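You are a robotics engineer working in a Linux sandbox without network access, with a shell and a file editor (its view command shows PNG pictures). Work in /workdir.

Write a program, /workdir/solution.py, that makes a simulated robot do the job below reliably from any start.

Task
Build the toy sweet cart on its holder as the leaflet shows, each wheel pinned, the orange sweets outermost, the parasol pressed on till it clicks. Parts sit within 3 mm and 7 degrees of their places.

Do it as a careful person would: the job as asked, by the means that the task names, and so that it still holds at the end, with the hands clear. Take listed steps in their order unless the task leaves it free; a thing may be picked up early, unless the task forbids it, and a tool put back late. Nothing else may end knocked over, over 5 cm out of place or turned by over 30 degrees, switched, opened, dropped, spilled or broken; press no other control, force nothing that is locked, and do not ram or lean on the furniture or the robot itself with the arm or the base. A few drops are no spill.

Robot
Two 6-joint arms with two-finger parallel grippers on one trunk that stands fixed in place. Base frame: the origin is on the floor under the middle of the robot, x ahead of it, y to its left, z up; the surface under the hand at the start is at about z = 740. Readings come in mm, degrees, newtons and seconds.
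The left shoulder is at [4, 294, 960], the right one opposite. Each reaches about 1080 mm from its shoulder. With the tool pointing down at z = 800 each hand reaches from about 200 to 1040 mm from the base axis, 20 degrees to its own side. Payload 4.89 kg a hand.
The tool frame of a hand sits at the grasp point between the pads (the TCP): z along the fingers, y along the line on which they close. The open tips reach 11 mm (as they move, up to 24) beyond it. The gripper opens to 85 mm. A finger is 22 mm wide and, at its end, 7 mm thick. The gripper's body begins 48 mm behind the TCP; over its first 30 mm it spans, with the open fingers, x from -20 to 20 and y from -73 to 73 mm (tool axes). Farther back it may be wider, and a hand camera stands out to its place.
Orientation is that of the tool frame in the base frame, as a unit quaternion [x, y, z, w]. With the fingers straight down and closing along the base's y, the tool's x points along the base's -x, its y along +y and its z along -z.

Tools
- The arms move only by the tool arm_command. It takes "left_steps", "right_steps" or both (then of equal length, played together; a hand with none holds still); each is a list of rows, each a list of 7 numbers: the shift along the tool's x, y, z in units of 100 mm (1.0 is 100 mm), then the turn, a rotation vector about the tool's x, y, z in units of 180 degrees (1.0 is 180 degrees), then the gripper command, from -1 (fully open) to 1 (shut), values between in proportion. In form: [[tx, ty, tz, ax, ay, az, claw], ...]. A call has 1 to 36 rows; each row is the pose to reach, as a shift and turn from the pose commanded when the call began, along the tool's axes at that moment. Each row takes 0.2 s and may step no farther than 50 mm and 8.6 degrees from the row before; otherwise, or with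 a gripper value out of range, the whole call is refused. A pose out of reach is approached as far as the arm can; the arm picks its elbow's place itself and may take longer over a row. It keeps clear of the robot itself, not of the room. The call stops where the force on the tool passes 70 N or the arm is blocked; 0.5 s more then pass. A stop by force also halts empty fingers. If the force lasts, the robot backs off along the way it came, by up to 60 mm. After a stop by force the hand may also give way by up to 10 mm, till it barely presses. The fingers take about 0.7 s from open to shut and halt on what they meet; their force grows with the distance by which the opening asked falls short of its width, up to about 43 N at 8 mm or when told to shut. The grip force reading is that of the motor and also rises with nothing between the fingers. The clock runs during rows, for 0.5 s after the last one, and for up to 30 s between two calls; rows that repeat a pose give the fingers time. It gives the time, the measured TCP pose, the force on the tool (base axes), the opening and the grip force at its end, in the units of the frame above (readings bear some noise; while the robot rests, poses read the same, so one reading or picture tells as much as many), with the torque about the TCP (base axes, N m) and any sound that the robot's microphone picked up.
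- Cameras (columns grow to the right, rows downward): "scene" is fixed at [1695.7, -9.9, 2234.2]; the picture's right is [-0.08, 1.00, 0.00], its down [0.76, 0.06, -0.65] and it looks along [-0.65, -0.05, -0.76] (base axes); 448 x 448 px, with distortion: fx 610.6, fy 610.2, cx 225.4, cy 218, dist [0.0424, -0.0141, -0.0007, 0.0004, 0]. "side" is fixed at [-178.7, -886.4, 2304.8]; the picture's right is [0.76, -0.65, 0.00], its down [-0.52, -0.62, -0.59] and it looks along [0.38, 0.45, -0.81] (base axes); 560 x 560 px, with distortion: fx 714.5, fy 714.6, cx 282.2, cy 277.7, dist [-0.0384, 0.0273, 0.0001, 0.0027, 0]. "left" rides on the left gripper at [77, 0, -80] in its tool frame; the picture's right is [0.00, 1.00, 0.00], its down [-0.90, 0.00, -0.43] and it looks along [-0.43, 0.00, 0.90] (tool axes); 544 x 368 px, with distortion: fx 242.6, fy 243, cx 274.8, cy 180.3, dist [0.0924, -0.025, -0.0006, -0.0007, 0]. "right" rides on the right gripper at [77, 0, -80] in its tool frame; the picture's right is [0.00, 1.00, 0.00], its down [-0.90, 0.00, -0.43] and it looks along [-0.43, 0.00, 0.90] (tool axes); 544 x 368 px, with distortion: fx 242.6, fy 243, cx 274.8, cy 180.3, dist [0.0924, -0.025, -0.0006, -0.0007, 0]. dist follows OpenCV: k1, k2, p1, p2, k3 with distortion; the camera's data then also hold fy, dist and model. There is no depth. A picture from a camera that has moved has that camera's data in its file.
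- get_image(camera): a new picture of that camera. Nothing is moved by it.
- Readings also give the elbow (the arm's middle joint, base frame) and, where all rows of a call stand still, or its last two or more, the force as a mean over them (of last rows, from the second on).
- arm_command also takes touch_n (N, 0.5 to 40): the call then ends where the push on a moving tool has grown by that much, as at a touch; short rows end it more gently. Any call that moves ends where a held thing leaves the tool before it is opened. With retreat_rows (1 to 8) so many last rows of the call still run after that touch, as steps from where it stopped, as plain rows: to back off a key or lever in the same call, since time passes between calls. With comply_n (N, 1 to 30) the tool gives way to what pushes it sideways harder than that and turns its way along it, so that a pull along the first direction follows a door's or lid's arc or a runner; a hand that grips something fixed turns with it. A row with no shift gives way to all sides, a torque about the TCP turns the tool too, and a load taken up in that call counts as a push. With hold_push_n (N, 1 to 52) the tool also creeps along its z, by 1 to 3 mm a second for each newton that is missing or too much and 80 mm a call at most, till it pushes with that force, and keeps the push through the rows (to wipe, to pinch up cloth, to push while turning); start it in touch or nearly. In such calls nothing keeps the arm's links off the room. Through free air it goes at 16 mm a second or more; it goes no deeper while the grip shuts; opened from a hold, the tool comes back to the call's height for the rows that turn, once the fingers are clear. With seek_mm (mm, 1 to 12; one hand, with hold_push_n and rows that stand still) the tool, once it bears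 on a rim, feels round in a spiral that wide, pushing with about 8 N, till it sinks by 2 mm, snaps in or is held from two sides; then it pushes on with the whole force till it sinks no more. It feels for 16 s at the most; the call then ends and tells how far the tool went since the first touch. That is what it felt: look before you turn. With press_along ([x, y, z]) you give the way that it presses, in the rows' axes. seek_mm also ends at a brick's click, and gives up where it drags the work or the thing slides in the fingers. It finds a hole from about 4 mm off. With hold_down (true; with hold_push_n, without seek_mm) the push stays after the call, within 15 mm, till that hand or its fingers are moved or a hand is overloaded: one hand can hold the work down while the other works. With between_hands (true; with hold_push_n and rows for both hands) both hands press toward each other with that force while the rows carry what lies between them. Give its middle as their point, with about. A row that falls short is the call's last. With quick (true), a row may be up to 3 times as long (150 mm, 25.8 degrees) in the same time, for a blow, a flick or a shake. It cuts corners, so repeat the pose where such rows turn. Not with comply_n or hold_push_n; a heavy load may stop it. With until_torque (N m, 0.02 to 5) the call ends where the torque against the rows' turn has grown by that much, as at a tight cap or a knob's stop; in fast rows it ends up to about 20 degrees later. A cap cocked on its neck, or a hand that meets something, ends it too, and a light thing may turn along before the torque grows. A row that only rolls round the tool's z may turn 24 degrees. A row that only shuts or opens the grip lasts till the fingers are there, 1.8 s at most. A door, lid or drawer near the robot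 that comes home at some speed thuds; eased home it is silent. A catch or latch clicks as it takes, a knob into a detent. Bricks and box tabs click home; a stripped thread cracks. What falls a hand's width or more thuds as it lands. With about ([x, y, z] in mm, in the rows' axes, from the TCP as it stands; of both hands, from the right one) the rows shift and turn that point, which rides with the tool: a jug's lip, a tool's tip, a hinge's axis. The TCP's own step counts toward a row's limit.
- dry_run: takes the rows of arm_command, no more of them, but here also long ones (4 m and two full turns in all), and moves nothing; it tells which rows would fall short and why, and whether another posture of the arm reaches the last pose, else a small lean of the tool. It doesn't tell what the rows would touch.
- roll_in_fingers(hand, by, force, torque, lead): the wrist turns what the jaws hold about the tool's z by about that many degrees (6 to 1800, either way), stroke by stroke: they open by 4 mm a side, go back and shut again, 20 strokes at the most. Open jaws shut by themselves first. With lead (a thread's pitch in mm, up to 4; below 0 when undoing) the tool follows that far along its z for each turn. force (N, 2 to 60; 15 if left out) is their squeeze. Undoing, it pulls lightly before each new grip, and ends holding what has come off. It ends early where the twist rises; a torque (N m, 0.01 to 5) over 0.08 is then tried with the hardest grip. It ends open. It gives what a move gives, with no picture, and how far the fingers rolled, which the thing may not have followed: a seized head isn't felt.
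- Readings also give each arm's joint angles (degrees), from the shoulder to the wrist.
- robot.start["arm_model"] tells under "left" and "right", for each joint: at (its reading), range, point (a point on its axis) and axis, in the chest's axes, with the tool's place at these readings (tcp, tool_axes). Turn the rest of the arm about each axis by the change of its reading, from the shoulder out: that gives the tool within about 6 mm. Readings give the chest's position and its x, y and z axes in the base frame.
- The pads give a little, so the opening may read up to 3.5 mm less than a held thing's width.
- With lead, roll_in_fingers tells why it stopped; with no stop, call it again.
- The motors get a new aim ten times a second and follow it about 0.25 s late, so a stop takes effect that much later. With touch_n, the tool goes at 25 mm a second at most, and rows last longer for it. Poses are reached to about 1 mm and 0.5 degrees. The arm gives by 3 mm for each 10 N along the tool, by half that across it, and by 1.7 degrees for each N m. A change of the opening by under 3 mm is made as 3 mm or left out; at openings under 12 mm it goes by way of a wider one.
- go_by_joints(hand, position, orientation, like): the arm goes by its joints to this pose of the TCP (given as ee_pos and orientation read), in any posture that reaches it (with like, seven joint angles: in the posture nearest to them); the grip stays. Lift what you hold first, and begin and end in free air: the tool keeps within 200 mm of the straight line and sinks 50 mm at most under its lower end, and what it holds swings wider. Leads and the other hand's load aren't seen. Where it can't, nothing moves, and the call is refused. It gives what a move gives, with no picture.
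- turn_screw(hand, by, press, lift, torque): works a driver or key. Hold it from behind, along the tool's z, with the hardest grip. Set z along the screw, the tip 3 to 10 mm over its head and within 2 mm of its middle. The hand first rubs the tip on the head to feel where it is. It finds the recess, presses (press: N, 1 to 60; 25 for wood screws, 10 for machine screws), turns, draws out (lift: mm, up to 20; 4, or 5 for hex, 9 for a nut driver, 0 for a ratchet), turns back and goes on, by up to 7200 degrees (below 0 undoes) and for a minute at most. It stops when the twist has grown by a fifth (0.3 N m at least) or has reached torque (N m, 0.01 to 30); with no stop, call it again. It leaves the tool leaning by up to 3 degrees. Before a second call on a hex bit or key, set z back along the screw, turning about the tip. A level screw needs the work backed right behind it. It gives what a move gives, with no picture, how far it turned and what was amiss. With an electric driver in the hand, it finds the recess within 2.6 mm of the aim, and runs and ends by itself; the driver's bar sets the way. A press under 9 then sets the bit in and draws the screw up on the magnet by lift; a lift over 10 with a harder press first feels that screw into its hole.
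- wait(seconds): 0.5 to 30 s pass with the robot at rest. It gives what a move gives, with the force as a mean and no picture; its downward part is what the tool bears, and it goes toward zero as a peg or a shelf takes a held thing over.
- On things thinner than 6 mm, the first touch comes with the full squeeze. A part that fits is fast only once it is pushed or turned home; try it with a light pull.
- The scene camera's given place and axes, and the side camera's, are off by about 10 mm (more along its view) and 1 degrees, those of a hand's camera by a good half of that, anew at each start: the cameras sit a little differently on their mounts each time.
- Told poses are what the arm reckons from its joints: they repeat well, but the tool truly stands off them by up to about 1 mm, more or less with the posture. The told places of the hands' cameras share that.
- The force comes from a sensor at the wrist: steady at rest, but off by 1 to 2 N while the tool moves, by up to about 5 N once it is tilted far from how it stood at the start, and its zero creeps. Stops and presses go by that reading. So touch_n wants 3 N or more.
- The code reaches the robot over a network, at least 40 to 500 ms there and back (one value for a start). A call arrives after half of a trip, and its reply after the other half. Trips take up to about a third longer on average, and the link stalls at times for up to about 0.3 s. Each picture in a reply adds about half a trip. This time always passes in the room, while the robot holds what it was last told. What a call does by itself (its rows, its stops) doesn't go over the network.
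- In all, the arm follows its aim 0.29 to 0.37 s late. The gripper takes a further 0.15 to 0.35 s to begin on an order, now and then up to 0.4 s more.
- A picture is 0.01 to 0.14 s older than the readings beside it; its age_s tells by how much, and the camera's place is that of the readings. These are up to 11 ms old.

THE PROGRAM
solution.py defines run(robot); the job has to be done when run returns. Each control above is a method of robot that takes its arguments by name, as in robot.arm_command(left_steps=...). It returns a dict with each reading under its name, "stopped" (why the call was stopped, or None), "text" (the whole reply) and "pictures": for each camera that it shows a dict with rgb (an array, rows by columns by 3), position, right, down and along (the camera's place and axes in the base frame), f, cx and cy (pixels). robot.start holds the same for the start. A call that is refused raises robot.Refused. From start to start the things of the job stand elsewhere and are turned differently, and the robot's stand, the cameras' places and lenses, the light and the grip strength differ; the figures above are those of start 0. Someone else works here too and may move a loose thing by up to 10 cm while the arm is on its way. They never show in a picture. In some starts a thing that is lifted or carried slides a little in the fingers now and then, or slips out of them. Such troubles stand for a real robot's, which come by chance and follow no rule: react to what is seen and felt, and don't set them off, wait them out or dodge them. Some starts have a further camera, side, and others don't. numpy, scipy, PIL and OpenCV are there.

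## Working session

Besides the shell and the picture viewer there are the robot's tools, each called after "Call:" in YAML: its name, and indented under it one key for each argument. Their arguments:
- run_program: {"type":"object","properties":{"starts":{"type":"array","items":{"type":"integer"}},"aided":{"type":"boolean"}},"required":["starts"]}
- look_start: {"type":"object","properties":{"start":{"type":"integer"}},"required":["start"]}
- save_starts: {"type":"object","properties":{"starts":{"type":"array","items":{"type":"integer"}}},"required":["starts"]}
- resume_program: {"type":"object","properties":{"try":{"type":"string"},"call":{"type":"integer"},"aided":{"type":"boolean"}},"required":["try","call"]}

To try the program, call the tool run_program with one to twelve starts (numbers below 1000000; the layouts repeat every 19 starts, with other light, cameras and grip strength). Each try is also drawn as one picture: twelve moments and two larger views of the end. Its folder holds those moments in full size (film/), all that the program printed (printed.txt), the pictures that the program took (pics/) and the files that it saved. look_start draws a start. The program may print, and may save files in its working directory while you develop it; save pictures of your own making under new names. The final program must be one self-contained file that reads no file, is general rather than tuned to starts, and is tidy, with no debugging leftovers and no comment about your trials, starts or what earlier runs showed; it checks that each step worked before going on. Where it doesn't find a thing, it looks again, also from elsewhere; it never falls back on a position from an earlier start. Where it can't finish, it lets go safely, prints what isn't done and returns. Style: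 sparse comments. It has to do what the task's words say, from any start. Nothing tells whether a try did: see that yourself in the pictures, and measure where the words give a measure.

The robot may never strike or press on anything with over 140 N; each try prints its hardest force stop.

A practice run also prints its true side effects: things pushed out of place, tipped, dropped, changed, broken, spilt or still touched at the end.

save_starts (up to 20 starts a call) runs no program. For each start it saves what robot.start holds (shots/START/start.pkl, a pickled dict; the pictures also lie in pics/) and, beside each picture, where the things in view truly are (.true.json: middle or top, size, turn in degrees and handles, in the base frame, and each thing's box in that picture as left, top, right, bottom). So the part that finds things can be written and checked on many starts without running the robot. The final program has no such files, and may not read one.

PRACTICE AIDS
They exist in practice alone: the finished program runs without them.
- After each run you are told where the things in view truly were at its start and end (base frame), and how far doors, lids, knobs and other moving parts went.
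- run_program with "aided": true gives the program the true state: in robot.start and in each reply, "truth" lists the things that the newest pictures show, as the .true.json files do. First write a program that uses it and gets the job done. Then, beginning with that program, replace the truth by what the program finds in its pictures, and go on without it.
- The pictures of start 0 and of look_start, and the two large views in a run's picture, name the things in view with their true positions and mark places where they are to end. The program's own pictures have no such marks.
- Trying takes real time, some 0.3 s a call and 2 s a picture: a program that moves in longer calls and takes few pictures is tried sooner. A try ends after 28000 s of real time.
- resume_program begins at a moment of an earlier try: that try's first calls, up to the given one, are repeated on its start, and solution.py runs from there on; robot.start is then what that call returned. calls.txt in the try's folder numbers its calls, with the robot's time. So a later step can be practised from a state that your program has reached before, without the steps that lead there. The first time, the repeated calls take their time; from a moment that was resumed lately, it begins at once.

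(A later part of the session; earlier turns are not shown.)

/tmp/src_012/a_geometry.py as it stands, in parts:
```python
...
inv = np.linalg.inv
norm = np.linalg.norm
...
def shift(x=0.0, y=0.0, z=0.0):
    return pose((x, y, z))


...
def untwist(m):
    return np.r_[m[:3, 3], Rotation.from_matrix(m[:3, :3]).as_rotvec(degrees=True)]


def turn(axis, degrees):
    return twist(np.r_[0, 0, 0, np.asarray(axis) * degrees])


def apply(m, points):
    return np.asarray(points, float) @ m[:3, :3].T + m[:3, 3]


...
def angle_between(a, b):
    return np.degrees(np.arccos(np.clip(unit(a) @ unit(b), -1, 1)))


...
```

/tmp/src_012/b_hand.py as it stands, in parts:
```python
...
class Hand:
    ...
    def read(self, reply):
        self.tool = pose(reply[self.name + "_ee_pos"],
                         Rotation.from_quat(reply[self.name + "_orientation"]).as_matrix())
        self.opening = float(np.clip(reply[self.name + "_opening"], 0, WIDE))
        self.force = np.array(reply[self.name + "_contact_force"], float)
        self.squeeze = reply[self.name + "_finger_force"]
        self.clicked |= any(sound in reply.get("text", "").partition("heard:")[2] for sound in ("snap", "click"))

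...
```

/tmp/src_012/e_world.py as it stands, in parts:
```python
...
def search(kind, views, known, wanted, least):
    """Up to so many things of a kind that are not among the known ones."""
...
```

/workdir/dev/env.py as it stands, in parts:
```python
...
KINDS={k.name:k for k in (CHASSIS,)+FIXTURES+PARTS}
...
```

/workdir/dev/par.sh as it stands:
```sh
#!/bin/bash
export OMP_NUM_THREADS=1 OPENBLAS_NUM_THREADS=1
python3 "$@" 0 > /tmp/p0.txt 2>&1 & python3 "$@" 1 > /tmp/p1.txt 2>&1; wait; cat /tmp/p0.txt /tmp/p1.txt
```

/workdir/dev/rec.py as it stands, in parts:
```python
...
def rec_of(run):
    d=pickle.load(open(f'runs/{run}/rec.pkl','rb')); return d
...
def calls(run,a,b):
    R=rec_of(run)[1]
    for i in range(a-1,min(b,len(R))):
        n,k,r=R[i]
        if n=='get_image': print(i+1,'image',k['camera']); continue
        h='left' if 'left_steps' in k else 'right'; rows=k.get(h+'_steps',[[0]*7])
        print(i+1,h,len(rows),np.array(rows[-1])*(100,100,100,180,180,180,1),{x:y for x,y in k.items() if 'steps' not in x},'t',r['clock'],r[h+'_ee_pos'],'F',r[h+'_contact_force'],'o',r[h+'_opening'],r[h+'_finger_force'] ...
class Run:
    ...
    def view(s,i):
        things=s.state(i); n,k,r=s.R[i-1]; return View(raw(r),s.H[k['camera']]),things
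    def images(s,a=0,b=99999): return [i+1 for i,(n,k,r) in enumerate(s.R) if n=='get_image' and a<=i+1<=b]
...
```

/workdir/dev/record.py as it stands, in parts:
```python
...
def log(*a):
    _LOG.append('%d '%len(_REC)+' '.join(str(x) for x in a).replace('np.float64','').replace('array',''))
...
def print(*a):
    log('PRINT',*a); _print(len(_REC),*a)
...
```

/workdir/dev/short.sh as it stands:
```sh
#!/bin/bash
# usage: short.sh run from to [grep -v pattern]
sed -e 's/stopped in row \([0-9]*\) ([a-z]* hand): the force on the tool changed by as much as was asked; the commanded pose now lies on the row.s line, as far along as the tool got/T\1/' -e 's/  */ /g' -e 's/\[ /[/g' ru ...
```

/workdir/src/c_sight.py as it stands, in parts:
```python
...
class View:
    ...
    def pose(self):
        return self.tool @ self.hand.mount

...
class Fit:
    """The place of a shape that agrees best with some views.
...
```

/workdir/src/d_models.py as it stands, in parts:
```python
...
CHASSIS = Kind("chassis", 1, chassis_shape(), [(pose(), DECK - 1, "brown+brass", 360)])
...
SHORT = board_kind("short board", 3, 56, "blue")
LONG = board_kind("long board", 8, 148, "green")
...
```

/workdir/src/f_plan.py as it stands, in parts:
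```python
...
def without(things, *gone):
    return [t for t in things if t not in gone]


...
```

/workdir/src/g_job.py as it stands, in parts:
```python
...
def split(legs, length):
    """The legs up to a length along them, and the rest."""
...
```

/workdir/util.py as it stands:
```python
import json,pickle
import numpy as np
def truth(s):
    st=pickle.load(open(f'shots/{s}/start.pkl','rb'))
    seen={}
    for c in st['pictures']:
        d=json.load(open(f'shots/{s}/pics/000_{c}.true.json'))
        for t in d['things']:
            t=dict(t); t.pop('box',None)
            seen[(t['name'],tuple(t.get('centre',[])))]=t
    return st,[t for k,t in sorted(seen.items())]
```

View /workdir/runs/013_start42/film.png

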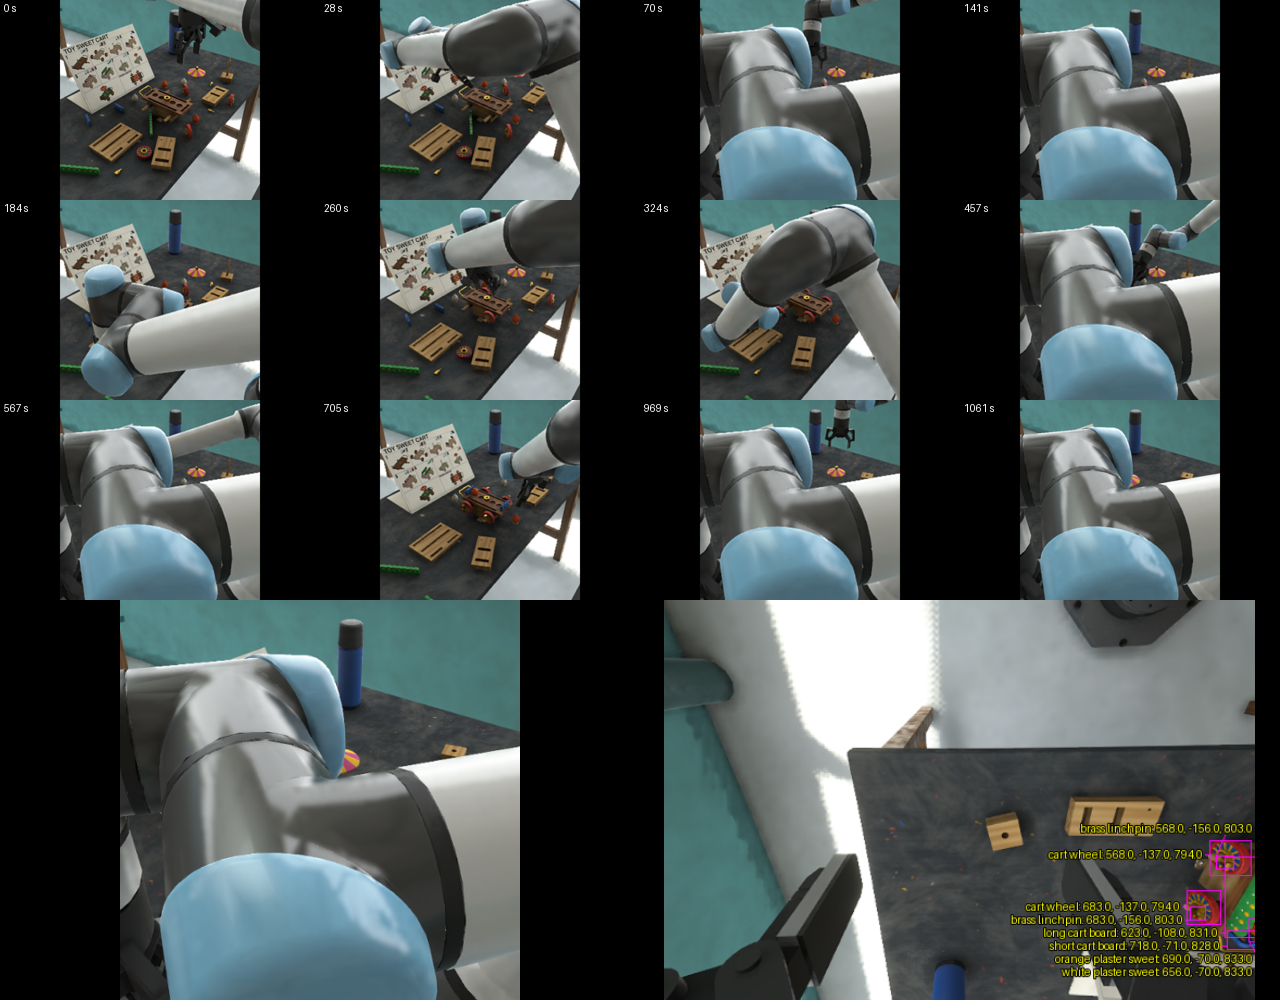

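```bash
cd /workdir; export OMP_NUM_THREADS=1; cat > /tmp/a.py <<'E'
exec(open('/workdir/dev/rec.py').read())
calls('013_start42',497,501); calls('013_start42',512,516); calls('013_start42',528,532)
calls('013_start42',462,472)
R=rec_of('013_start42')[1]
for i in range(462,471): print(i+1,R[i][2].get('left_ft_torque'))
print(R[499][2]['text'][:900])
E
python3 /tmp/a.py; dev/short.sh 013_start42 448 472 | grep chassis
python3 - <<'E'
import glob,re,collections
D=collections.defaultdict(list)
for f in sorted(glob.glob('/workdir/runs/01[23]_*/log.txt')):
    kind=None; cur=[]
    for l in open(f):
        m=re.match(r'\d+ MOVE (.*) (left|right) (\w+)',l)
        if m:
            if cur: D[kind].append('/'.join(cur))
            kind=m.group(1); cur=[]
        m=re.match(r'\d+ poke \[.*?\] (\S+)',l)
        if m: cur.append('%.1f'%float(m.group(1)))
        m=re.match(r'\d+ push \d+ (\S+)',l)
        if m: cur.append('p%.1f'%float(m.group(1)))
    if cur: D[kind].append('/'.join(cur))
for k,v in D.items(): print(k,len(v),' '.join(v)); print()
E
```

```text
497 image right
498 right 8 [-0.66  0.13 61.72  0.06 -0.07  0.04  0.27] {'touch_n': 7} t 961.2 [712.9, -472.9, 790.9] F [-0.8, 0.4, 1.1] o 30.7 0.1  []
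499 right 2 [-0.    0.    0.    0.   -0.   -0.    0.73] {} t 963.0 [712.9, -472.9, 791.0] F [-0.4, 0.8, 1.1] o 15.6 16.8  []
500 right 8 [  0.18   0.13 -99.5   -0.    -0.    -0.     0.73] {} t 965.3 [712.1, -472.9, 890.7] F [0.0, 0.7, 0.8] o 11.2 0.0 stopped in row 8 (right hand): the held thing left the tool; []
501 right 2 [ 0.   -0.    0.    0.    0.   -0.    0.41] {} t 966.7 [712.1, -472.9, 890.7] F [-0.1, 0.4, 0.5] o 25.2 0.1  []
512 image right
513 right 8 [ 0.35  0.08 61.6   0.03 -0.2   0.03  0.27] {'touch_n': 7} t 985.6 [715.8, -473.7, 790.6] F [-0.5, 0.6, 1.3] o 30.4 0.1  []
514 right 2 [ 0.    0.   -0.    0.    0.   -0.    0.73] {} t 987.4 [715.8, -473.7, 790.8] F [-0.7, 0.6, 1.5] o 15.6 18.1  []
515 right 8 [  0.21  -0.06 -99.17   0.    -0.    -0.     0.73] {} t 989.3 [715.4, -473.2, 889.0] F [-0.3, 0.4, 1.3] o 12.0 0.0 stopped in row 8 (right hand): the held thing left the tool; []
516 right 2 [ 0.    0.   -0.    0.   -0.    0.    0.41] {} t 990.9 [715.5, -473.4, 888.6] F [-0.1, 0.0, 1.1] o 24.7 0.1  []
528 image right
529 right 8 [ 0.37  0.35 61.79  0.03 -0.06  0.03  0.27] {'touch_n': 7} t 1017.5 [717.3, -473.9, 792.6] F [0.1, -0.2, 1.3] o 31.7 0.0  []
530 right 2 [ 0.   -0.   -0.    0.   -0.    0.    0.73] {} t 1019.3 [717.3, -473.9, 792.7] F [0.0, -0.3, 1.4] o 15.6 16.8  []
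531 right 8 [ 24.77  -0.13 -94.1    0.     0.    -0.     0.73] {} t 1021.7 [717.3, -474.3, 890.2] F [0.0, 0.0, 0.3] o 15.6 17.4  []
532 right 24 [303.65 301.38 -44.65 -23.1    0.23  86.99   0.73] {} t 1027.2 [624.8, -71.9, 1010.6] F [0.4, 0.3, 1.3] o 15.6 16.9  []
462 image left
463 left 6 [-0.27  0.05  1.19 -0.01 -0.14 -0.23  0.87] {'touch_n': 12} t 897.1 [622.2, -106.9, 866.4] F [-0.3, -0.5, -0.6] o 8.8 18.9  []
464 left 9 [-5.96  0.03 17.1   0.07  0.02  0.1   0.87] {'touch_n': 5} t 899.2 [623.1, -106.4, 856.6] F [0.6, 0.7, -0.6] o 8.8 18.5 stopped in row 7 (left hand): the force on the tool changed  []
465 left 7 [ 1.62  0.67 -9.49  0.02  0.18  0.03  0.87] {'touch_n': 12} t 901.4 [621.2, -108.2, 865.7] F [-0.7, -0.7, -1.0] o 8.8 18.6  []
466 left 9 [-5.86 -0.39 16.88  0.01  0.06 -0.03  0.87] {'touch_n': 5} t 903.5 [620.7, -107.4, 856.5] F [-0.4, -0.4, 0.3] o 8.8 19.1 stopped in row 7 (left hand): the force on the tool changed  []
467 left 7 [-2.08 -0.29  8.19 -0.09  0.06  0.02  0.87] {'touch_n': 8} t 905.3 [620.7, -107.4, 856.5] F [-0.8, -0.6, 0.6] o 8.8 18.7 stopped in row 6 (left hand): the force on the tool changed  []
468 left 7 [-2.17 -0.25  8.16 -0.09 -0.07  0.02  0.87] {'touch_n': 12} t 907.4 [622.8, -107.6, 856.4] F [1.2, -0.3, -0.5] o 8.8 18.5 stopped in row 7 (left hand): the force on the tool changed  []
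469 left 7 [-3.92 -0.47  7.43  0.02 -0.18  0.04  0.87] {'touch_n': 12} t 909.5 [621.3, -107.1, 856.5] F [-0.3, -1.0, 0.5] o 8.8 18.6 stopped in row 7 (left hand): the force on the tool changed  []
470 left 2 [ 0.  -0.  -0.   0.   0.  -0.   0.6] {} t 911.0 [621.3, -107.1, 856.5] F [-0.6, -0.8, -0.5] o 17.2 0.1  []
471 left 6 [ -0.29  -0.16 -62.    -0.     0.    -0.     0.6 ] {} t 913.0 [600.4, -107.2, 914.8] F [-0.4, -0.5, -0.7] o 17.2 0.1  []
472 image left
463 [0.05, -0.04, 0.03]
464 [-0.01, -0.2, -0.06]
465 [0.1, -0.13, 0.02]
466 [0.08, -0.07, 0.02]
467 [0.08, -0.18, 0.03]
468 [0.02, -0.13, 0.0]
469 [0.12, -0.17, 0.02]
470 [0.11, -0.12, 0.03]
471 [0.07, -0.09, 0.02]
clock: 965.3
left_ee_pos: [350.5, 579.9, 1090.3]
left_orientation: [0.001, 1.0, 0.0, 0.002]
left_contact_force: [-0.1, -0.3, 0.0]
left_ft_torque: [0.04, -0.03, 0.01]
left_opening: 17.2
left_finger_force: 0.0
left_joint angles: [-52.8, -26.4, 0.0, 117.7, 91.3, 89.9, -52.9]
left_elbow: [-48.9, 265.1, 1341.0]
right_ee_pos: [712.1, -472.9, 890.7]
right_orientation: [0.883, -0.469, 0.001, 0.002]
right_contact_force: [0.0, 0.7, 0.8]
right_ft_torque: [-0.1, 0.02, -0.03]
right_opening: 11.2
right_finger_force: 0.0
right_joint angles: [-16.4, 28.6, 0.0, 92.1, 120.9, 90.2, -140.3]
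right_elbow: [257.1, -471.1, 1333.1]
right joints allow a turn about the tool's z of: [310.0, -30.0]
chest position: [0.0, 0.0, 960.0]
chest axes: [[1.0, 0.0, 0.0], [0.0, 1.0, 0.0], [0.0, 0.0, 1.0]]
stopped in row 8 (right hand): the held thing left the tool; the commanded pose is now the measured one
448 chassis [1.85 0.41 0.39 -0.01 -0.06 0.47] 0.74 567
462 chassis [1.76 0.49 -0.01 0.02 -0.05 0.38] 0.39 328
472 chassis [1.47 0.26 -0.07 0.02 -0.12 0.07] 0.47 390
wheel 79 -0.6 1.0 -0.3 35.2/p-1.5 -1.0 -1.1 -0.7 -2.5 -1.1 -1.6 35.8/p-0.9 39.6/38.7/37.6/36.7/p-1.4 35.8/p-1.0 -1.2 -0.8 -1.8 -1.2 -0.8 -0.3 -1.5 -2.3 -1.1 -0.8 1.1 -1.5 33.7/p-4.5 35.5/p-4.1 -0.8 -2.3 -1.7 -1.3 -0.9 -1.2 -1.4 -1.3 -0.6 -2.5 -0.7 -3.1 -0.9 -1.7 -1.3 -1.7 -0.4 40.1/-0.3 -2.4 -1.1 -1.0 -0.8 -0.8 -0.9 -0.5 -0.9 -1.3 -0.9 -0.6 -1.6 -0.9 24.1/p-2.1 -0.1 -0.5 0.0 -0.5 -0.5 -1.7 -1.5 -1.2 -0.2 -1.1 -0.6 -1.9 -0.4 -0.8 -2.1 0.1 -1.0 -0.6 -1.2 -0.7

pin 76 -0.6 -3.7 13.5/13.5/0.0 -3.0 -2.4 -3.7 -0.2 -1.6 -1.9 -4.0 -0.8 0.5 12.4/13.1/-0.1 -0.3 -2.9 -3.1 -2.4 -0.5 -3.5 -0.6 -1.1 -0.3 -1.8 -0.4 -2.4 -3.7 -0.2 -0.3 -3.3 -4.2 -1.7 -0.8 -3.3 0.8 -1.1 -3.4 -3.8 -0.1 0.2 -3.1 -2.2 -0.5 -3.0 -0.6 11.4/-1.2 14.9/1.4 -0.2 11.4/10.4/10.8/1.2 -3.3 -3.8 -0.4 -1.3 -2.9 -1.8 -0.9 -3.3 -0.9 -0.3 0.4 -0.5 -0.4 -0.7 -1.5 -1.2 -2.6 -0.6 -0.8 -0.5 -3.7 -4.2 -0.5 -0.4 0.4 -2.2 -1.4 -2.4

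short board 38 4.7/6.4/6.6/7.3/7.4/7.2/0.7 1.2 -0.2 0.0 0.4 0.4 0.4 -0.2 0.6 0.6 0.9 0.6 0.7 -0.1 -0.4 0.1 1.0 0.0 5.9/5.2/0.4 7.2/8.1/2.1/p-1.8 0.4 0.3 0.2 -0.4 -2.7 0.1 1.2 0.4 -0.1 0.4 -0.6 4.8/-1.2 0.0 -0.4 -0.8 -0.0 -0.3 6.0/5.6/5.9/7.0/7.0/0.3

orange sweet 38 6.8/7.4/0.5 -0.1 -0.9 -4.5 0.1 -0.1 -0.0 -0.4 -0.5 0.3 5.1/4.7/-0.3 -0.2 -0.0 0.1 0.1 0.6 5.3/-0.3 -0.1 5.6/5.9/5.5/6.5/6.6/6.5/-0.1 5.2/6.0/-0.8 -0.3 -0.6 -0.4 -0.4 0.5 5.9/-0.3 4.2/0.2 0.2 -0.5 1.0 0.1 5.1/4.9/5.9/4.8/5.8/5.7/6.1/3.4/p3.0/p0.4 0.0 -0.2 -0.3 0.1 6.5/7.2/0.6 0.3

white sweet 38 0.6 6.5/7.5/0.7 1.0 -0.0 1.0 6.0/6.9/5.7/7.8/7.1/7.0/2.0 -0.1 0.0 1.3 0.8 -0.3 0.2 0.1 -0.3 0.4 0.4 1.0 6.2/0.3 7.3/8.2/1.2 0.7 0.5 5.0/5.4/5.0/6.5/6.3/6.1/0.0 1.3 0.0 7.8/8.4/1.6 0.4 0.1 0.2 -0.5 0.6 0.6 0.3 1.0 0.3 -0.3 0.2 7.2/7.4/0.8 0.7

long board 38 -0.0 0.2 5.3/4.2/1.3 0.9 3.5/p3.3/p3.5/p3.4 0.5 0.8 0.8 0.0 0.4 0.6 2.6/p2.8/p2.5/p2.4 0.7 1.0 0.5 0.9 1.6 0.4 -0.2 0.1 0.2 0.1 0.4 0.5 0.6 0.9 -0.2 2.0/p1.8 1.2 0.5 -0.8 3.5/3.4/p3.4/p3.3/p3.4 0.7 1.3 -0.9 2.5/p2.5/p2.5/p2.5 -1.1 0.5

pole 18 17.0/p-1.3 -1.3 -0.7 -1.3 -0.4 -0.2 -0.8 -0.5 -0.5 -0.2 -0.8 -0.8 0.5 -0.8 -0.8 -0.8 -0.7 0.2

parasol 18 2.7/p2.5/p2.3/p2.1 3.4/p3.2/p2.6/p2.4 3.0/p2.9/p1.7 2.9/p2.9/p2.8/p2.7 4.9/p4.8/p4.7/p4.5 3.4/p3.3/p2.1/p1.7 3.2/p2.9/p2.7/p2.7 2.9/p2.8/p2.7/p2.4 3.5/p3.3/p2.1/p1.5 3.4/p3.7/p2.8/p2.5 2.3/p2.2/p2.0 1.8 0.8 1.1 1.4 0.7 0.7 2.0
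```

```bash
cd /workdir; export OMP_NUM_THREADS=1; cat > /tmp/a.py <<'E'
import glob,re,collections,os
import numpy as np
for f in sorted(glob.glob('/workdir/runs/01[23]_*/log.txt')):
    kind=None; L=open(f).read().split('\n')
    for i,l in enumerate(L):
        m=re.match(r'\d+ MOVE (.*) (left|right) (\w+)',l)
        if m: kind=m.group(1); mv=l
        m=re.match(r'\d+ push 12 (\S+)',l)
        if m and 'board' in kind and float(m.group(1))>1.7 and not 'push' in L[i+1]:
            print(f.split('/')[3],mv); print('   ', '\n    '.join(x[:110] for x in L[i-9:i+3] if not ' load ' in x))
sc=[]
for f in sorted(glob.glob('/workdir/runs/01[23]_*/log.txt')):
    for l in open(f):
        m=re.match(r'\d+ chassis \[(.*)\] (\S+) (\d+)',l)
        if m: sc.append(list(map(float,m.group(1).split()))+[float(m.group(2)),int(m.group(3))])
sc=np.array(sc); print(len(sc))
for a,b in ((0,.2),(.2,.3),(.3,.35),(.35,.4),(.4,.5),(.5,.6),(.6,1)):
    k=(sc[:,6]>=a)&(sc[:,6]<b); print(a,b,k.sum(),np.abs(sc[k,:6]).mean(0).round(2) if k.any() else '',np.abs(sc[k,:3]).max(0) if k.any() else '',np.median(sc[k,7]) if k.any() else '')
E
python3 /tmp/a.py; ls runs/012_start19
```

```text
012_start25 519 MOVE long board left seat [-101.  460.   16.] [-0. 37. 72.] 20 20
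    525 take [ 0.09 -0.02  0.17  0.02 -0.01 -0.01] 0.89 136
    527 grip 9.1 20.0 [-0.06 -0.47  0.08 -0.32  0.07  0.21] [0.4 0.7 1.2]
    534 chassis [-1.12 -1.03  0.63 -0.1  -0.02 -0.05] 0.71 444
    534 line [ 0.93  0.36  1.3   0.46  0.67 -0.07]
    536 poke [-0.  0. -0.] 3.48 [ 0.4 -0.4  1.4] [ 1.59  0.29 -3.12  0.07 -0.06 -0.1 ]
    537 push 8 3.28 [-0.4 -0.1  1.4] [ 0.58  0.19 -3.27 -0.12  0.06  0.33]
    538 push 12 3.48 [0.2 0.  1.7] [ 1.59 -0.01 -3.12  0.07  0.17 -0.1 ]
    539 push 12 3.38 [ 0.6 -0.2  0.8] [ 1.56  0.09 -3.03  0.07  0.17 -0.1 ]
    540 PRINT The long board: it doesn't go in.
012_start31 446 MOVE long board left seat [110. 292.  26.] [  0. -37.  72.] 0 0
    451 take [ 0.92 -0.14 -0.01  0.05  0.    0.21] 0.71 123
    453 grip 8.9 27.8 [-0.38  0.42 -0.13  0.06 -0.02 -0.13] [ 0.3 -0.6  0.9]
    459 chassis [-1.67 -0.68  0.51 -0.01  0.08 -0.25] 0.54 369
    459 line [ 2.15  0.48  0.47  0.12 -0.05 -0.51]
    461 poke [ 0. -0.  0.] 2.63 [-0.4  0.8  1.2] [ 0.38 -0.25 -2.63 -0.05  0.24 -0.05]
    462 push 8 2.83 [0.4 0.8 1.6] [-0.12 -0.15 -2.83 -0.17 -0.1  -0.05]
    463 push 12 2.53 [-0.4  0.4  1.8] [-0.02 -0.15 -2.53 -0.05  0.02 -0.05]
    464 push 12 2.43 [-0.5  0.5  0.5] [ 0.08 -0.15 -2.43 -0.05  0.02 -0.05]
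    467 chassis [-1.64 -0.91  0.46 -0.    0.07 -0.17] 0.48 410
    467 seated long board [-0.24 -0.26  0.07 -1.57 -0.05 -0.09] 0.74 120
013_start42 448 MOVE long board left seat [-180.  459.   16.] [  0. -37.  72.] 20 20
    455 grip 9.1 19.0 [-0.71  0.05 -0.04  0.05  0.03  0.29] [0.6 0.6 0. ]
    462 chassis [ 1.76  0.49 -0.01  0.02 -0.05  0.38] 0.39 328
    462 line [-0.52 -0.01 -0.7   0.09  0.4   0.32]
    464 poke [-0.  0.  0.] 3.51 [0.9 1.  0.2] [ 1.76 -0.67 -3.1  -0.02 -0.18 -0.03]
    466 poke [-1.  0.  0.] 3.41 [-0.1 -0.1  1.1] [-0.54  0.32 -3.81  0.09 -0.06 -0.02]
    467 push 8 3.41 [-0.5 -0.3  1.4] [-0.54  0.32 -3.81  0.09  0.07 -0.02]
    468 push 12 3.31 [1.5 0.  0.3] [ 1.41  0.52 -3.02 -0.02  0.18 -0.04]
    469 push 12 3.41 [ 0.  -0.7  1.3] [ 0.03  0.02 -3.61  0.09  0.18 -0.02]
    472 chassis [ 1.47  0.26 -0.07  0.02 -0.12  0.07] 0.47 390
    472 seated long board [-1.07 -0.08 -0.24  1.55  0.15  0.22] 0.74 112
013_start44 509 MOVE long board left seat [ 41. 480.  16.] [ -0. -37.  72.] 0 0
    515 take [ 0.11  0.34 -0.04  0.44  0.04 -0.01] 0.73 181
    517 grip 8.8 23.5 [ 0.28 -0.05 -0.25 -0.02  0.04  0.24] [-0.3  0.2  0.9]
    524 chassis [-0.54 -0.61  0.09  0.02 -0.05  0.17] 0.63 328
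    524 line [ 0.58  0.08  0.05 -0.19 -0.24  0.01]
    526 poke [ 0. -0. -0.] 2.54 [ 0.4 -0.2  0.8] [ 0.23 -0.43 -2.54 -0.11 -0.12  0.05]
    527 push 8 2.54 [ 0.2 -0.2  1. ] [ 0.73  0.47 -2.53  0.24 -0.01  0.05]
    528 push 12 2.54 [ 0.1 -0.2  1.3] [ 0.83  0.47 -2.53  0.24  0.11  0.05]
    529 push 12 2.54 [ 0.2 -0.3  1.3] [ 0.83  0.57 -2.53  0.24  0.11  0.05]
    532 chassis [-0.29 -0.4   0.13  0.02 -0.06  0.2 ] 0.64 418
    532 seated long board [-0.32  0.89 -0.02  0.82  0.51 -0.08] 0.77 127
1513
0 0.2 0   
0.2 0.3 5 [0.24 0.32 0.24 0.04 0.04 0.03] [0.39 0.55 0.81] 631.0
0.3 0.35 5 [0.64 0.25 0.67 0.06 0.05 0.05] [1.25 0.45 1.09] 567.0
0.35 0.4 6 [0.89 0.45 0.37 0.07 0.06 0.23] [1.76 0.97 0.65] 482.5
0.4 0.5 76 [0.53 0.32 0.21 0.03 0.05 0.13] [1.64 0.91 0.98] 247.0
0.5 0.6 216 [0.47 0.35 0.32 0.04 0.05 0.1 ] [1.67 1.87 0.99] 289.0
0.6 1 1205 [0.49 0.43 0.28 0.05 0.05 0.11] [2.17 1.78 1.35] 477.0
calls.txt
film
film.png
log.txt
pics
printed.txt
rec.pkl
snap.pkl
solution.py
```

```bash
cd /workdir; export OMP_NUM_THREADS=1; cat dev/env.py; cat > dev/t_rev.py <<'E'
exec(open('/workdir/dev/rec.py').read())
import glob,os
runs=sorted(os.path.basename(p) for p in glob.glob('runs/'+sys.argv[1]))[int(sys.argv[2])::2]
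for run in runs:
    r=Run(run); L=open(f'runs/{run}/log.txt').read()
    if 'seated parasol' not in L: continue
    last=int([l for l in L.split('\n') if 'seated parasol' in l][-1].split()[0])
    ims=r.images(0,last)[-4:]; views=[]
    for i in ims:
        v,things=r.view(i); views.append(v)
    ch=things[0]
    for v in views:
        f=Fit(CHASSIS.shape,ch.place,[v],(1,1,.8,.2,.2,.25),(3,2,1.5),frame=pose(v.tool[:3,3]),others=things[1:])
        v.tool=ch.place@inv(f.place)@v.tool
    out=[]
    for t in things:
        if t.seat is None: continue
        starts=[pose(),shift(z=3.5),shift(z=7)]
        if t.kind in (LONG,SHORT):
            h=t.shape.points[:,0].max(); starts+=[shift(z=3.5)@turn(Y,s*np.degrees(3.5/h)) for s in (1,-1)]
        fits=[Fit(t.shape,t.place@s,views,(1.5,1.5,3,3,3,1),(3,2,1.5),t.place,without(things,t)) for s in starts]
        b=max(fits,key=lambda f:f.score); d=untwist(inv(t.place)@b.place)
        if norm(d[:3])>1.6 or norm(d[3:5])>2.5 or b.score<.4: out.append('  %s %s sc %s seen %d'%(t.kind.name,d.round(1),np.round([f.score for f in fits],2),b.seen))
    print(run,[round(angle_between(v.pose[:3,3]-ch.centre,Z)) for v in views]); print('\n'.join(out))
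E
dev/par.sh dev/t_rev.py "01[23]_*"
```

```text
import glob,pickle,json,time,os,sys
os.chdir('/workdir'); sys.path.insert(0,'/workdir')
for _f in sorted(glob.glob('/workdir/src/*.py')): exec(compile(open(_f).read(),_f,'exec'),globals())
np.set_printoptions(suppress=True,precision=2,linewidth=200)
class Fake:
    def __init__(s,start): s.start=start
def start_of(n): return pickle.load(open(f'shots/{n%19}/start.pkl','rb'))
exec(open('/workdir/dev/draw.py').read())
def survey_of(n):
    d=pickle.load(open(f'data/survey{n}.pkl','rb')); r=Fake(d['start']); H={k:Hand(r,k) for k in('left','right')}
    V=[]
    for e in d['log']:
        h=H[e['hand']]; h.opening=e['opening']; v=View(e['pic'],h); v.tag=e['tag']; V.append(v)
    return H,V
def loaded(n):
    H,V=survey_of(n); c=pickle.load(open('data/cal.pkl','rb'))[n]
    for h,m in zip(H.values(),c): h.mount=m; h.calibrated=True
    for v in V: v.mask_fingers()
    C=c[2] if c[2][0,0]>0 else c[2]@turn(Z,180)
    return H,V,Thing(CHASSIS,C)
from util import truth as _truth
TN={'cart wheel':WHEEL,'brass linchpin':PIN,'long cart board':LONG,'short cart board':SHORT,'orange plaster sweet':ORANGE,'white plaster sweet':WHITE}
def true_parts(n):
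    import re
    return [(TN[t['name']],np.array(t['centre']),t['yaw']) for t in _truth(n%19)[1] if t['name'] in TN and 'centre' in t]
KINDS={k.name:k for k in (CHASSIS,)+FIXTURES+PARTS}
def world_of(s): return [Thing(KINDS[k],p) for k,p in pickle.load(open(f'data/world{s}.pkl','rb'))]
def true_place(k,cen,yaw):
    if k is PIN: return pose(cen)@turn(Z,yaw)@turn(X,90)@shift(z=-2)
    if k is WHEEL: return pose(cen)@turn(Z,yaw)@(turn(Y,-90) if cen[2]>760 else pose())
    if k in(ORANGE,WHITE): return shift(cen[0],cen[1],TABLE)
    return shift(cen[0],cen[1],cen[2]-16)@turn(Z,yaw)
exec(open('/workdir/dev/dims.py').read())
def log(*a): pass
012_start19 [15, 54, 41, 39]
  pole [ 0.2  1.   7.   0.3 -0.  -0.3] sc [0.61 0.59 0.64] seen 79
  wheel [-0.4  0.1  1.5  0.3  3.4  0. ] sc [0.58 0.58 0.21] seen 308
  orange sweet [ 1.5 -0.4  0.9 -0.7 -1.1  0.1] sc [0.8  0.79 0.8 ] seen 157
  pin [-0.4 -0.8  0.9 -1.3  3.9  0.1] sc [0.7  0.7  0.71] seen 136
  pin [-0.7 -0.6  0.5 -1.6  3.8 -0. ] sc [0.61 0.6  0.29] seen 97
  pin [-0.5 -0.3  1.3  0.2  6.7  0.1] sc [0.65 0.65 0.64] seen 81
  pin [-1.1  0.3  1.4  1.7  2.9  0.1] sc [0.73 0.73 0.73] seen 87
012_start28 [9, 50, 43, 53]
  pole [-0.8  0.5  7.  -0.2  0.5  0.2] sc [0.78 0.78 0.81] seen 95
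012_start31 [15, 55, 42, 26]
  pole [-0.6  0.2  3.5  0.1  0.5 -0.2] sc [0.7  0.76 0.74] seen 58
012_start34 [15, 55, 42, 26]
  pole [ 0.   0.4  7.   0.5 -0.5 -0. ] sc [0.73 0.76 0.76] seen 60
  pin [-0.8 -0.5  0.   0.6  3.1  0.1] sc [0.73 0.71 0.54] seen 79
012_start37 [14, 55, 44, 41]
  pole [ 0.2  0.5  7.   0.2  0.3 -0.4] sc [0.74 0.72 0.74] seen 76
  pin [-0.5  0.   0.5 -0.8  2.9 -0. ] sc [0.58 0.58 0.31] seen 90
  pin [-0.7  0.3  0.9  1.9  1.7  0. ] sc [0.74 0.74 0.72] seen 109
013_start38 [14, 54, 41, 39]
  pole [-0.5 -0.3  7.   0.3  0.7  0. ] sc [0.68 0.65 0.68] seen 71
  orange sweet [-0.8  1.4  0.5  1.8  1.  -0.2] sc [0.85 0.85 0.84] seen 164
  pin [-1.3  0.1  1.5  1.3  1.2 -0. ] sc [0.7 0.7 0.7] seen 93
013_start40 [16, 55, 28, 40]
  pole [-0.5 -0.2  7.  -0.1 -0.1 -0. ] sc [0.69 0.7  0.7 ] seen 63
  pin [-0.8  0.7 -1.   0.9  4.5  0. ] sc [0.6  0.59 0.33] seen 82
013_start42 [12, 54, 44, 41]
  long board [-3.  -0.8  3.8 -0.5  2.6 -0.1] sc [0.76 0.77 0.75 0.78 0.77] seen 258
  pin [ 0.4 -0.5  0.9 -0.6 -2.7  0. ] sc [0.7  0.7  0.66] seen 106
  pole [ 0.  -0.   3.5 -0.8  0.6 -0. ] sc [0.65 0.67 0.64] seen 80
013_start44 [16, 54, 40, 53]
  pole [-0.  -0.6  7.1 -1.3 -0.2  0.1] sc [0.76 0.78 0.8 ] seen 88
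  pin [-0.7  0.6 -0.5  1.6 -2.2  0.1] sc [0.66 0.64 0.44] seen 93
012_start20 [13, 55, 45, 42]
  pole [-0.4 -0.   3.5  0.2  0.5 -0. ] sc [0.77 0.8  0.77] seen 77
  pin [ 0.1 -0.2  0.1  2.6 -0.8  0.1] sc [0.73 0.73 0.47] seen 98
012_start29 [12, 54, 45, 55]
  pole [-0.7 -0.4  7.   0.4  0.3 -0. ] sc [0.63 0.62 0.66] seen 88
  orange sweet [-0.1 -0.8  1.6 -1.4  1.   0.1] sc [0.75 0.75 0.75] seen 171
  white sweet [-0.4 -0.2  1.6  1.1  0.2 -0. ] sc [0.78 0.78 0.78] seen 141
  pin [-1.7 -0.  -0.3  1.2  1.   0. ] sc [0.62 0.61 0.43] seen 98
012_start33 [13, 54, 43, 40]
  pin [-0.4  0.1  0.1  1.9  1.7 -0.1] sc [0.7  0.7  0.56] seen 96
  pole [ 0.3  0.2  3.5  0.2  0.  -0. ] sc [0.81 0.82 0.81] seen 76
012_start35 [14, 54, 42, 25]

012_start45 [14, 54, 42, 39]
  pin [-0.1 -0.1 -0.4  2.9  2.8 -0. ] sc [0.54 0.54 0.27] seen 106
013_start39 [12, 54, 44, 41]
  pole [-0.3 -0.5  3.5 -0.2  0.3  0.1] sc [0.63 0.65 0.63] seen 77
  pin [-0.8  0.2  0.5 -1.5  4.   0. ] sc [0.55 0.55 0.54] seen 75
  pin [-1.2  0.4  0.2  1.3  4.4  0.1] sc [0.41 0.41 0.3 ] seen 88
  pin [ 0.  -0.5 -0.1  6.6 -2.6  0. ] sc [0.64 0.65 0.42] seen 98
  pin [ 0.9 -0.1  1.1 -0.7 -3.4  0.1] sc [0.76 0.76 0.76] seen 100
013_start41 [11, 53, 45, 55]
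  pole [-0.5 -0.1  7.  -0.2  0.2  0.1] sc [0.75 0.72 0.75] seen 88
013_start43 [10, 52, 44, 41]
  pin [-0.5  0.7 -0.4  2.1  1.5  0.1] sc [0.68 0.68 0.67] seen 119
  pin [-0.5  0.6 -0.3  0.6  3.1  0.1] sc [0.61 0.62 0.39] seen 117
013_start46 [15, 56, 43, 14]
  pole [-0.4 -0.4  3.5 -0.2  0.1  0. ] sc [0.72 0.73 0.71] seen 57
```

```bash
cd /workdir; dev/short.sh 013_start38 245 800 "chassis|seated| load | line " | cut -c1-150
```

```text
248 SLID pin [-0.25 1.04 1.81] 7.2846448697229045
257 poke [-0. 0. 0.] 14.89 [0.1 0.5 -0.1] [-10.64 -0.47 -10.42 -0.07 0.07 -0.03]
259 poke [-0.02 1.4 0. ] 1.39 [0.6 -1. 2.7] [-1.33 0.25 -0.65 0.11 -0.11 -0.02]
269 astray [-1.72 0.46 -2.06 -4.95 -23.04 -0.86] 0.26 129
269 PRINT The pin isn't in its seat.
438 MOVE pin right seat [-57. 93. 7.] [58. -85. 61.] 38 52
443 take [0.07 -0.18 0.18 -0.01 0. 1.05] 0.9 57
445 grip 12.2 16.3 [-0.12 -0.25 -0.29 -0.22 0.07 0.06] [-0.8 -3.9 1. ]
450 PRINT The pin: the hand was stopped.
460 down [-0.52 0.26 0.28 -0. 0.01 -0.41] 0.88 63
468 found pin [752.67 -151.16 746.37] 1.0841941261522408
543 MOVE pin right seat [178. -81. 6.] [58. -85. 61.] 45 45
549 take [-0.05 -0.27 0.17 -0.02 0.02 0.48] 0.87 65
551 grip 11.8 16.3 [-0.15 0.12 -0.3 -0.01 -0.03 0.14] [2.5 0.6 -1.9]
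557 PRINT The pin: the hand was stopped.
562 SLID pin [0.12 -2.65 -1.39] 7.156414672687202
567 down [-0.59 2.04 0.26 0. 0.01 -0.09] 0.89 59
575 found pin [754.36 -150.3 746.66] 1.041627027047345
651 MOVE pin right seat [180. -80. 6.] [58. -85. 61.] 52 38
657 take [-0.1 -0.04 0.14 -0.01 0.01 0.28] 0.85 58
659 grip 8.0 0.1 [-0.23 -0.19 -0.23 -0.17 -0.14 0.05] [2.6 -0.8 -6.6]
659 PRINT The pin: it isn't in the fingers.
668 found pin [794.32 -101.3 746.12] 1.134526806093481
743 MOVE pin left aside [192. 298. 6.] [180. 320. 6.] 0 0
750 take [-0.28 0.04 0.28 -0.01 -0.02 0.01] 0.87 66
752 grip 12.2 16.2 [-0.34 -0.55 -0.05 0.13 0.02 -0.1 ] [1. 0.8 0.1]
761 down [-1.14 -1.02 0.36 -0.03 0.03 0.94] 0.87 67
```

```bash
cd /workdir; export OMP_NUM_THREADS=1; dev/short.sh 013_start46 44 75 "chassis"| cut -c1-150; dev/short.sh 013_start46 178 215 "chassis"| cut -c1-150; for a in "40 155 185" "41 245 275" "42 232 262" "43 170 195"; do set -- $a; echo; echo $1; dev/short.sh 013_start$1 $2 $3 "chassis| load " | cut -c1-150; done; cat > /tmp/a.py <<'E'
exec(open('/workdir/dev/rec.py').read())
calls('013_start46',184,191)
E
python3 /tmp/a.py
```

```text
48 cal (([0.65, -4.73, -1.98, 0.06, 0.04, 0.45, -0.69, -0.14, -0.86, -0.04, -0.03, 0.05]), (0.3910393380793191), (1.7172194252981403), 7) [675.29 129.
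54 leaflet [((1.04), ([1044.1, 160.2, 874.1]))]
54 bottle [((0.76), ([1009.4, -408.8, 872.4]))]
54 paint box [((0.89), ([1030.9, 652.7, 745.8]))]
54 big rack [((1.33), ([725.9, 389.6, 747.9]))]
54 small rack [((1.27), ([565.8, 374.7, 751.4])), ((1.22), ([565.5, -115.6, 751.1]))]
54 block [((1.23), ([501.6, -259.5, 754.4]))]
54 parasol [((1.13), ([801.4, -229.9, 761.3]))]
54 pole [((0.94), ([502.4, -259.8, 807.3]))]
54 wheel [((1.14), ([797.3, -53.9, 768.2])), ((1.06), ([497.8, 233.9, 767.3])), ((0.98), ([485.3, 95.6, 767.5])), ((0.97), ([504.7, 318.4, 767.5]))]
54 long board [((1.11), ([540.7, 114.8, 756.2])), ((1.02), ([736.2, 545.1, 755.7]))]
54 short board [((1.04), ([833.9, 450. , 756.3])), ((1.03), ([876.4, 167.5, 755.4]))]
54 orange sweet [((1.17), ([742.1, -25. , 761.2])), ((1.16), ([636. , 264.6, 760.9]))]
54 white sweet [((1.27), ([810. , 73. , 761.3])), ((1.07), ([772.9, 155.8, 761.7]))]
54 pin [((1.09), ([597.8, 37.4, 745.4])), ((1.01), ([561. , -5.6, 745.6])), ((0.86), ([635.2, -7. , 746.2])), ((0.83), ([664.7, -353.2, 745.9]))]
54 MOVE orange sweet left aside [-39. 135. 22.] [180. 140. 1.] 0 0
55 PRINT The orange sweet: no free way.
63 found orange sweet [635.85 264.54 760.71] 1.1356262002382236
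63 MOVE orange sweet left aside [-39. 135. 22.] [180. 140. 1.] 0 0
69 take [0.46 0.35 0.66 -0.24 0.02 0. ] 0.82 69
71 grip 30.0 16.6 [0.04 0.18 -0.41 -0.18 -0.14 0.37] [0.3 -0.2 0.1]
75 load [-0.36 0.04 0. -0.26 0.14 -0.01] 0.81 62 [0.69 0.11 0.1 0.64 0.71 0.12 0.1 0.64 0.41 0.11 0.09]
180 seated wheel [-0.48 0.22 0.06 -0.05 1.28 -0. ] 0.83 140
180 MOVE pin right seat [-11. -483. 7.] [-58. -86. 61.] 38 52
186 take [-0.84 -0.86 -0.06 0.03 -0.02 -2.74] 0.74 54
188 grip 12.2 20.1 [0.28 -0.23 0.19 0.06 -0.07 -0.08] [1.6 -1. -0.7]
189 PRINT The pin: a move was refused: row 5 steps farther than a row can; nothing moved.
192 load [-0.17 -0.11 0. -0.01 0. -0.02] 0.44 20 [0.19 0.11 0.03 0.45 0.2 0. 0.02 0.41 0.21 0.21 0.01]
197 down [1.08 -1.05 -0.22 -0.01 0.01 -1.12] 0.65 48
204 seated pin [-0.66 -0.3 -0.18 0.08 -0.23 0. ] 0.21 34
204 seated pin [0. -0.07 -0.19 0.13 0.21 0. ] 0.15 34
211 found pin [696.56 -132.05 745.48] 1.0460743553687317
211 MOVE pin right seat [21. -262. 6.] [58. -85. 61.] 52 38

40
156 seated pin [0.11 -0.35 -0.24 0.36 0.06 0. ] 0.45 45
156 MOVE pin right seat [164. -239. 6.] [58. -85. 61.] 38 52
163 take [0.46 -0.67 -0.35 0.01 0.01 1.22] 0.91 69
165 grip 9.6 0.0 [0.08 0.4 -0.11 -0.11 -0.04 0.12] [2. -1. 0.9]
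165 PRINT The pin: it isn't in the fingers.
173 found pin [812.46 -117.9 745.6 ] 1.1861787525718
173 MOVE pin left seat [-194. 201. 6.] [-58. 85. 61.] 45 45
179 take [-0.55 -0.06 0.27 -0.01 0. 0.58] 0.89 66
181 grip 12.0 17.6 [-0.33 0.03 -0.05 -0.16 -0.04 -0.26] [0.4 -0.5 0.9]

41
245 down [0.44 -0.12 0.47 0. -0.01 -0.58] 0.86 65
245 MOVE pin right seat [-181. 80. 6.] [-58. -85. 61.] 52 38
253 take [0.17 0.13 -0.08 0. 0.01 -0.24] 0.89 62
255 grip 7.5 0.0 [0.4 0.34 -0.34 0.22 0.05 0.04] [-0.4 -1.7 0.2]
255 PRINT The pin: it isn't in the fingers.
263 found pin [622.46 99. 746.63] 1.177980371425415
263 MOVE pin right seat [-103. 18. 6.] [-58. -85. 61.] 45 45
268 take [-0.73 -0.2 0.2 0. -0.04 -0.71] 0.66 44
270 grip 12.0 18.7 [0.71 -0.16 -0.68 -0.07 -0.18 -0.11] [0.2 -1.7 0. ]

42
234 seated pin [-0.7 -0.17 0.2 0.1 0.36 -0. ] 0.38 41
234 MOVE pin right aside [-50. -83. 7.] [-180. -100. 6.] 64 64
239 take [-0.7 -0.76 0.26 0.01 0.01 1.78] 0.85 71
241 grip 9.9 17.6 [-0.12 0.38 -0.01 -0.02 -0.19 -0.08] [1.2 -3.2 2.2]
242 PRINT The pin: it isn't in the fingers.
250 found pin [616.48 -227.33 746.28] 1.0531853341827886
250 MOVE pin right aside [-8. -157. 7.] [0. -180. 6.] 0 0
255 take [-0.13 0.29 -0.03 0.02 0.02 0.2 ] 0.82 66
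257 grip 12.0 17.0 [0.25 0.37 0.04 0.06 0.17 -0.09] [-0.5 0. 1.1]

43
170 line [1.38 -0.19 0.04 0.02 -0.44 0. ]
172 poke [-0. 0. 0.] -1.95 [-0.2 -1.2 -0.7] [-1.81 -0.04 0.84 0.17 -0.18 -0.13]
175 seated wheel [-0.45 -0.28 0.41 -0.31 0.7 0. ] 0.89 139
175 MOVE pin left seat [-147. 424. 6.] [-58. 86. 61.] 52 38
178 PRINT The pin: the robot is in its own way.
185 found pin [427.7 353.81 746.35] 1.1932695753036302
185 MOVE pin left seat [-148. 424. 6.] [-58. 86. 61.] 45 45
191 take [0.45 -0.48 -0.21 -0. -0. 1.98] 0.54 47
193 grip 12.0 18.0 [0.43 0. 0.42 0.03 -0.08 0.34] [-0.3 -2.2 -1.2]Traceback (most recent call last):
  File "/tmp/a.py", line 2, in <module>
    calls('013_start46',184,191)
    ~~~~~^^^^^^^^^^^^^^^^^^^^^^^
  File "<string>", line 12, in calls
KeyError: 'clock'
```

```bash
cd /workdir; export OMP_NUM_THREADS=1; cat dev/replay.py; sed -i "s/        if n=='get_image': print(i+1,'image',k\['camera'\]); continue/        if n=='get_image': print(i+1,'image',k['camera']); continue\n        if n=='dry_run': print(i+1,'dry',r['text'][:80]); continue/" dev/rec.py; cat > /tmp/a.py <<'E'
exec(open('/workdir/dev/rec.py').read())
calls('013_start46',186,191)
import re
for f in sorted(glob.glob('runs/01*/log.txt')):
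    L=open(f).read().split('\n'); run=f.split('/')[1]
    for i,l in enumerate(L):
        if "isn't in the fingers" in l or 'slipped out' in l:
            mv=[x for x in L[:i] if ' MOVE ' in x][-1]; fd=[x for x in L[i:] if ' found ' in x]
            n=int(l.split()[0]); snap=pickle.load(open(f'runs/{run}/snap.pkl','rb')); g=int([x for x in L[:i] if ' grip ' in x][-1].split()[0])
            st=snap[g+1] if g+1 in snap else snap[g]; st0=snap[g]
            name=re.match(r'\d+ MOVE (.*) (left|right)',mv); kind=KINDS[name.group(1)]
            rep=rec_of(run)[1][g-1][2]; tcp=np.array(rep[name.group(2)+'_ee_pos']); Rm=Rotation.from_quat(rep[name.group(2)+'_orientation']).as_matrix()
            P=min((p for k,p,_ in st0['things'] if k==kind.name),key=lambda p:norm(p[:3,3]-tcp)); c=apply(P,kind.shape.middle)
            new=np.array(re.search(r'\[(.*)\]',fd[0]).group(1).split(),float) if fd else c*np.nan
            d=new-c
            print(run,l[:50],'| after grip',n-g,'lean',mv.split()[-2],'open',rep[name.group(2)+'_opening'],'d',d.round(),'along',(d@P[:3,2]).round(),'across',(d@Rm[:,1]).round())
E
python3 /tmp/a.py
```

```text
import sys,os,pickle,cv2
run_=sys.argv[1]; os.chdir('/workdir')
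src=open(f'runs/{run_}/solution.py').read().split('import pickle as _pk')[0]+open('dev/record.py').read()
S,R=pickle.load(open(f'runs/{run_}/rec.pkl','rb'))
def un(r): return dict(r,pictures={k:dict(p,rgb=cv2.imdecode(p['rgb'],1)) for k,p in r['pictures'].items()})
class Rb:
    class Refused(Exception): pass
    start=un(S); i=0
    def __getattr__(s,name):
        def call(**k):
            n,kk,r=R[Rb.i]; Rb.i+=1; assert n==name,(Rb.i,n,name); return un(r)
        return call
os.makedirs(f'/tmp/rp/{run_}',exist_ok=True); os.chdir(f'/tmp/rp/{run_}')
g={}; exec(src,g); g['run'](Rb()); os.system(f'cp snap.pkl /workdir/runs/{run_}/')
186 image right
187 right 8 [39.25  1.14 48.21  1.66 -0.03  2.12  0.34] {'touch_n': 7} t 373.7 [654.2, -367.5, 767.4] F [1.0, -1.0, -0.8] o 28.1 0.1  []
188 right 2 [0.  0.  0.  0.  0.  0.  0.8] {} t 375.7 [654.2, -367.5, 767.3] F [1.6, -1.0, -0.7] o 12.2 20.1  []
189 right 10 [-75.65   0.12 -96.93  -0.    -0.    -0.     0.8 ] {} t 378.4 [653.9, -367.5, 890.3] F [1.6, -1.0, -1.7] o 12.2 20.1  []
190 right 15 [-159.78   91.51  125.05  -21.44   -0.02  -27.58    0.8 ] {} t 382.8 [695.4, -148.4, 890.2] F [1.2, -0.8, -1.4] o 12.2 20.4  []
191 right 5 [57.37  0.07 73.05  0.02  0.05  0.05  0.8 ] {} t 384.4 [694.7, -149.2, 797.1] F [1.0, -0.7, -1.7] o 12.2 19.6  []
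010_start23 220 PRINT The pin: it isn't in the fingers. | after grip 0 lean 55 open 24.1 d [-2.  5. -1.] along 3.0 across -1.0
010_start26 89 PRINT The pin: it isn't in the fingers. | after grip 0 lean 45 open 26.5 d [-1.  1.  0.] along -2.0 across 1.0
010_start26 105 PRINT The pin: it isn't in the fingers. | after grip 0 lean 46 open 26.5 d [ 0.  1. -0.] along -1.0 across 1.0
010_start26 138 PRINT The pin: it isn't in the fingers. | after grip 0 lean 45 open 26.5 d [43. 53.  0.] along -12.0 across 24.0
012_start25 342 PRINT The pin: it isn't in the fingers. | after grip 0 lean 52 open 22.4 d [ 9. -1.  0.] along 2.0 across -1.0
012_start25 585 PRINT The long board: it slipped out. | after grip 1 lean 20 open 8.8 d [-14.  -1. -11.] along -11.0 across -15.0
012_start37 99 PRINT The pin: it isn't in the fingers. | after grip 0 lean 58 open 26.7 d [-4. -9.  0.] along -0.0 across -2.0
012_start37 217 PRINT The pin: it slipped out. | after grip 1 lean 52 open 11.9 d [-1. 49.  1.] along 45.0 across 18.0
012_start37 304 PRINT The pin: it slipped out. | after grip 1 lean 45 open 11.9 d [-3. 63.  0.] along -63.0 across 2.0
013_start38 659 PRINT The pin: it isn't in the fingers. | after grip 0 lean 52 open 8.0 d [40. 49. -1.] along -49.0 across 40.0
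013_start40 165 PRINT The pin: it isn't in the fingers. | after grip 0 lean 38 open 9.6 d [24. 42. -0.] along -30.0 across 38.0
013_start41 255 PRINT The pin: it isn't in the fingers. | after grip 0 lean 52 open 7.5 d [ 78. -62.   0.] along -79.0 across 60.0
013_start42 242 PRINT The pin: it isn't in the fingers. | after grip 1 lean 64 open 9.9 d [ 42. -73.  -0.] along -55.0 across -4.0
013_start42 500 PRINT The parasol: it slipped out. | after grip 1 lean 0 open 15.6 d [ 3. -1. -0.] along -0.0 across -2.0
013_start42 515 PRINT The parasol: it slipped out. | after grip 1 lean 0 open 15.6 d [ 0.  0. -1.] along -1.0 across 0.0
013_start44 98 PRINT The pin: it slipped out. | after grip 1 lean 43 open 28.8 d [-0. -4. -0.] along 3.0 across -2.0
```

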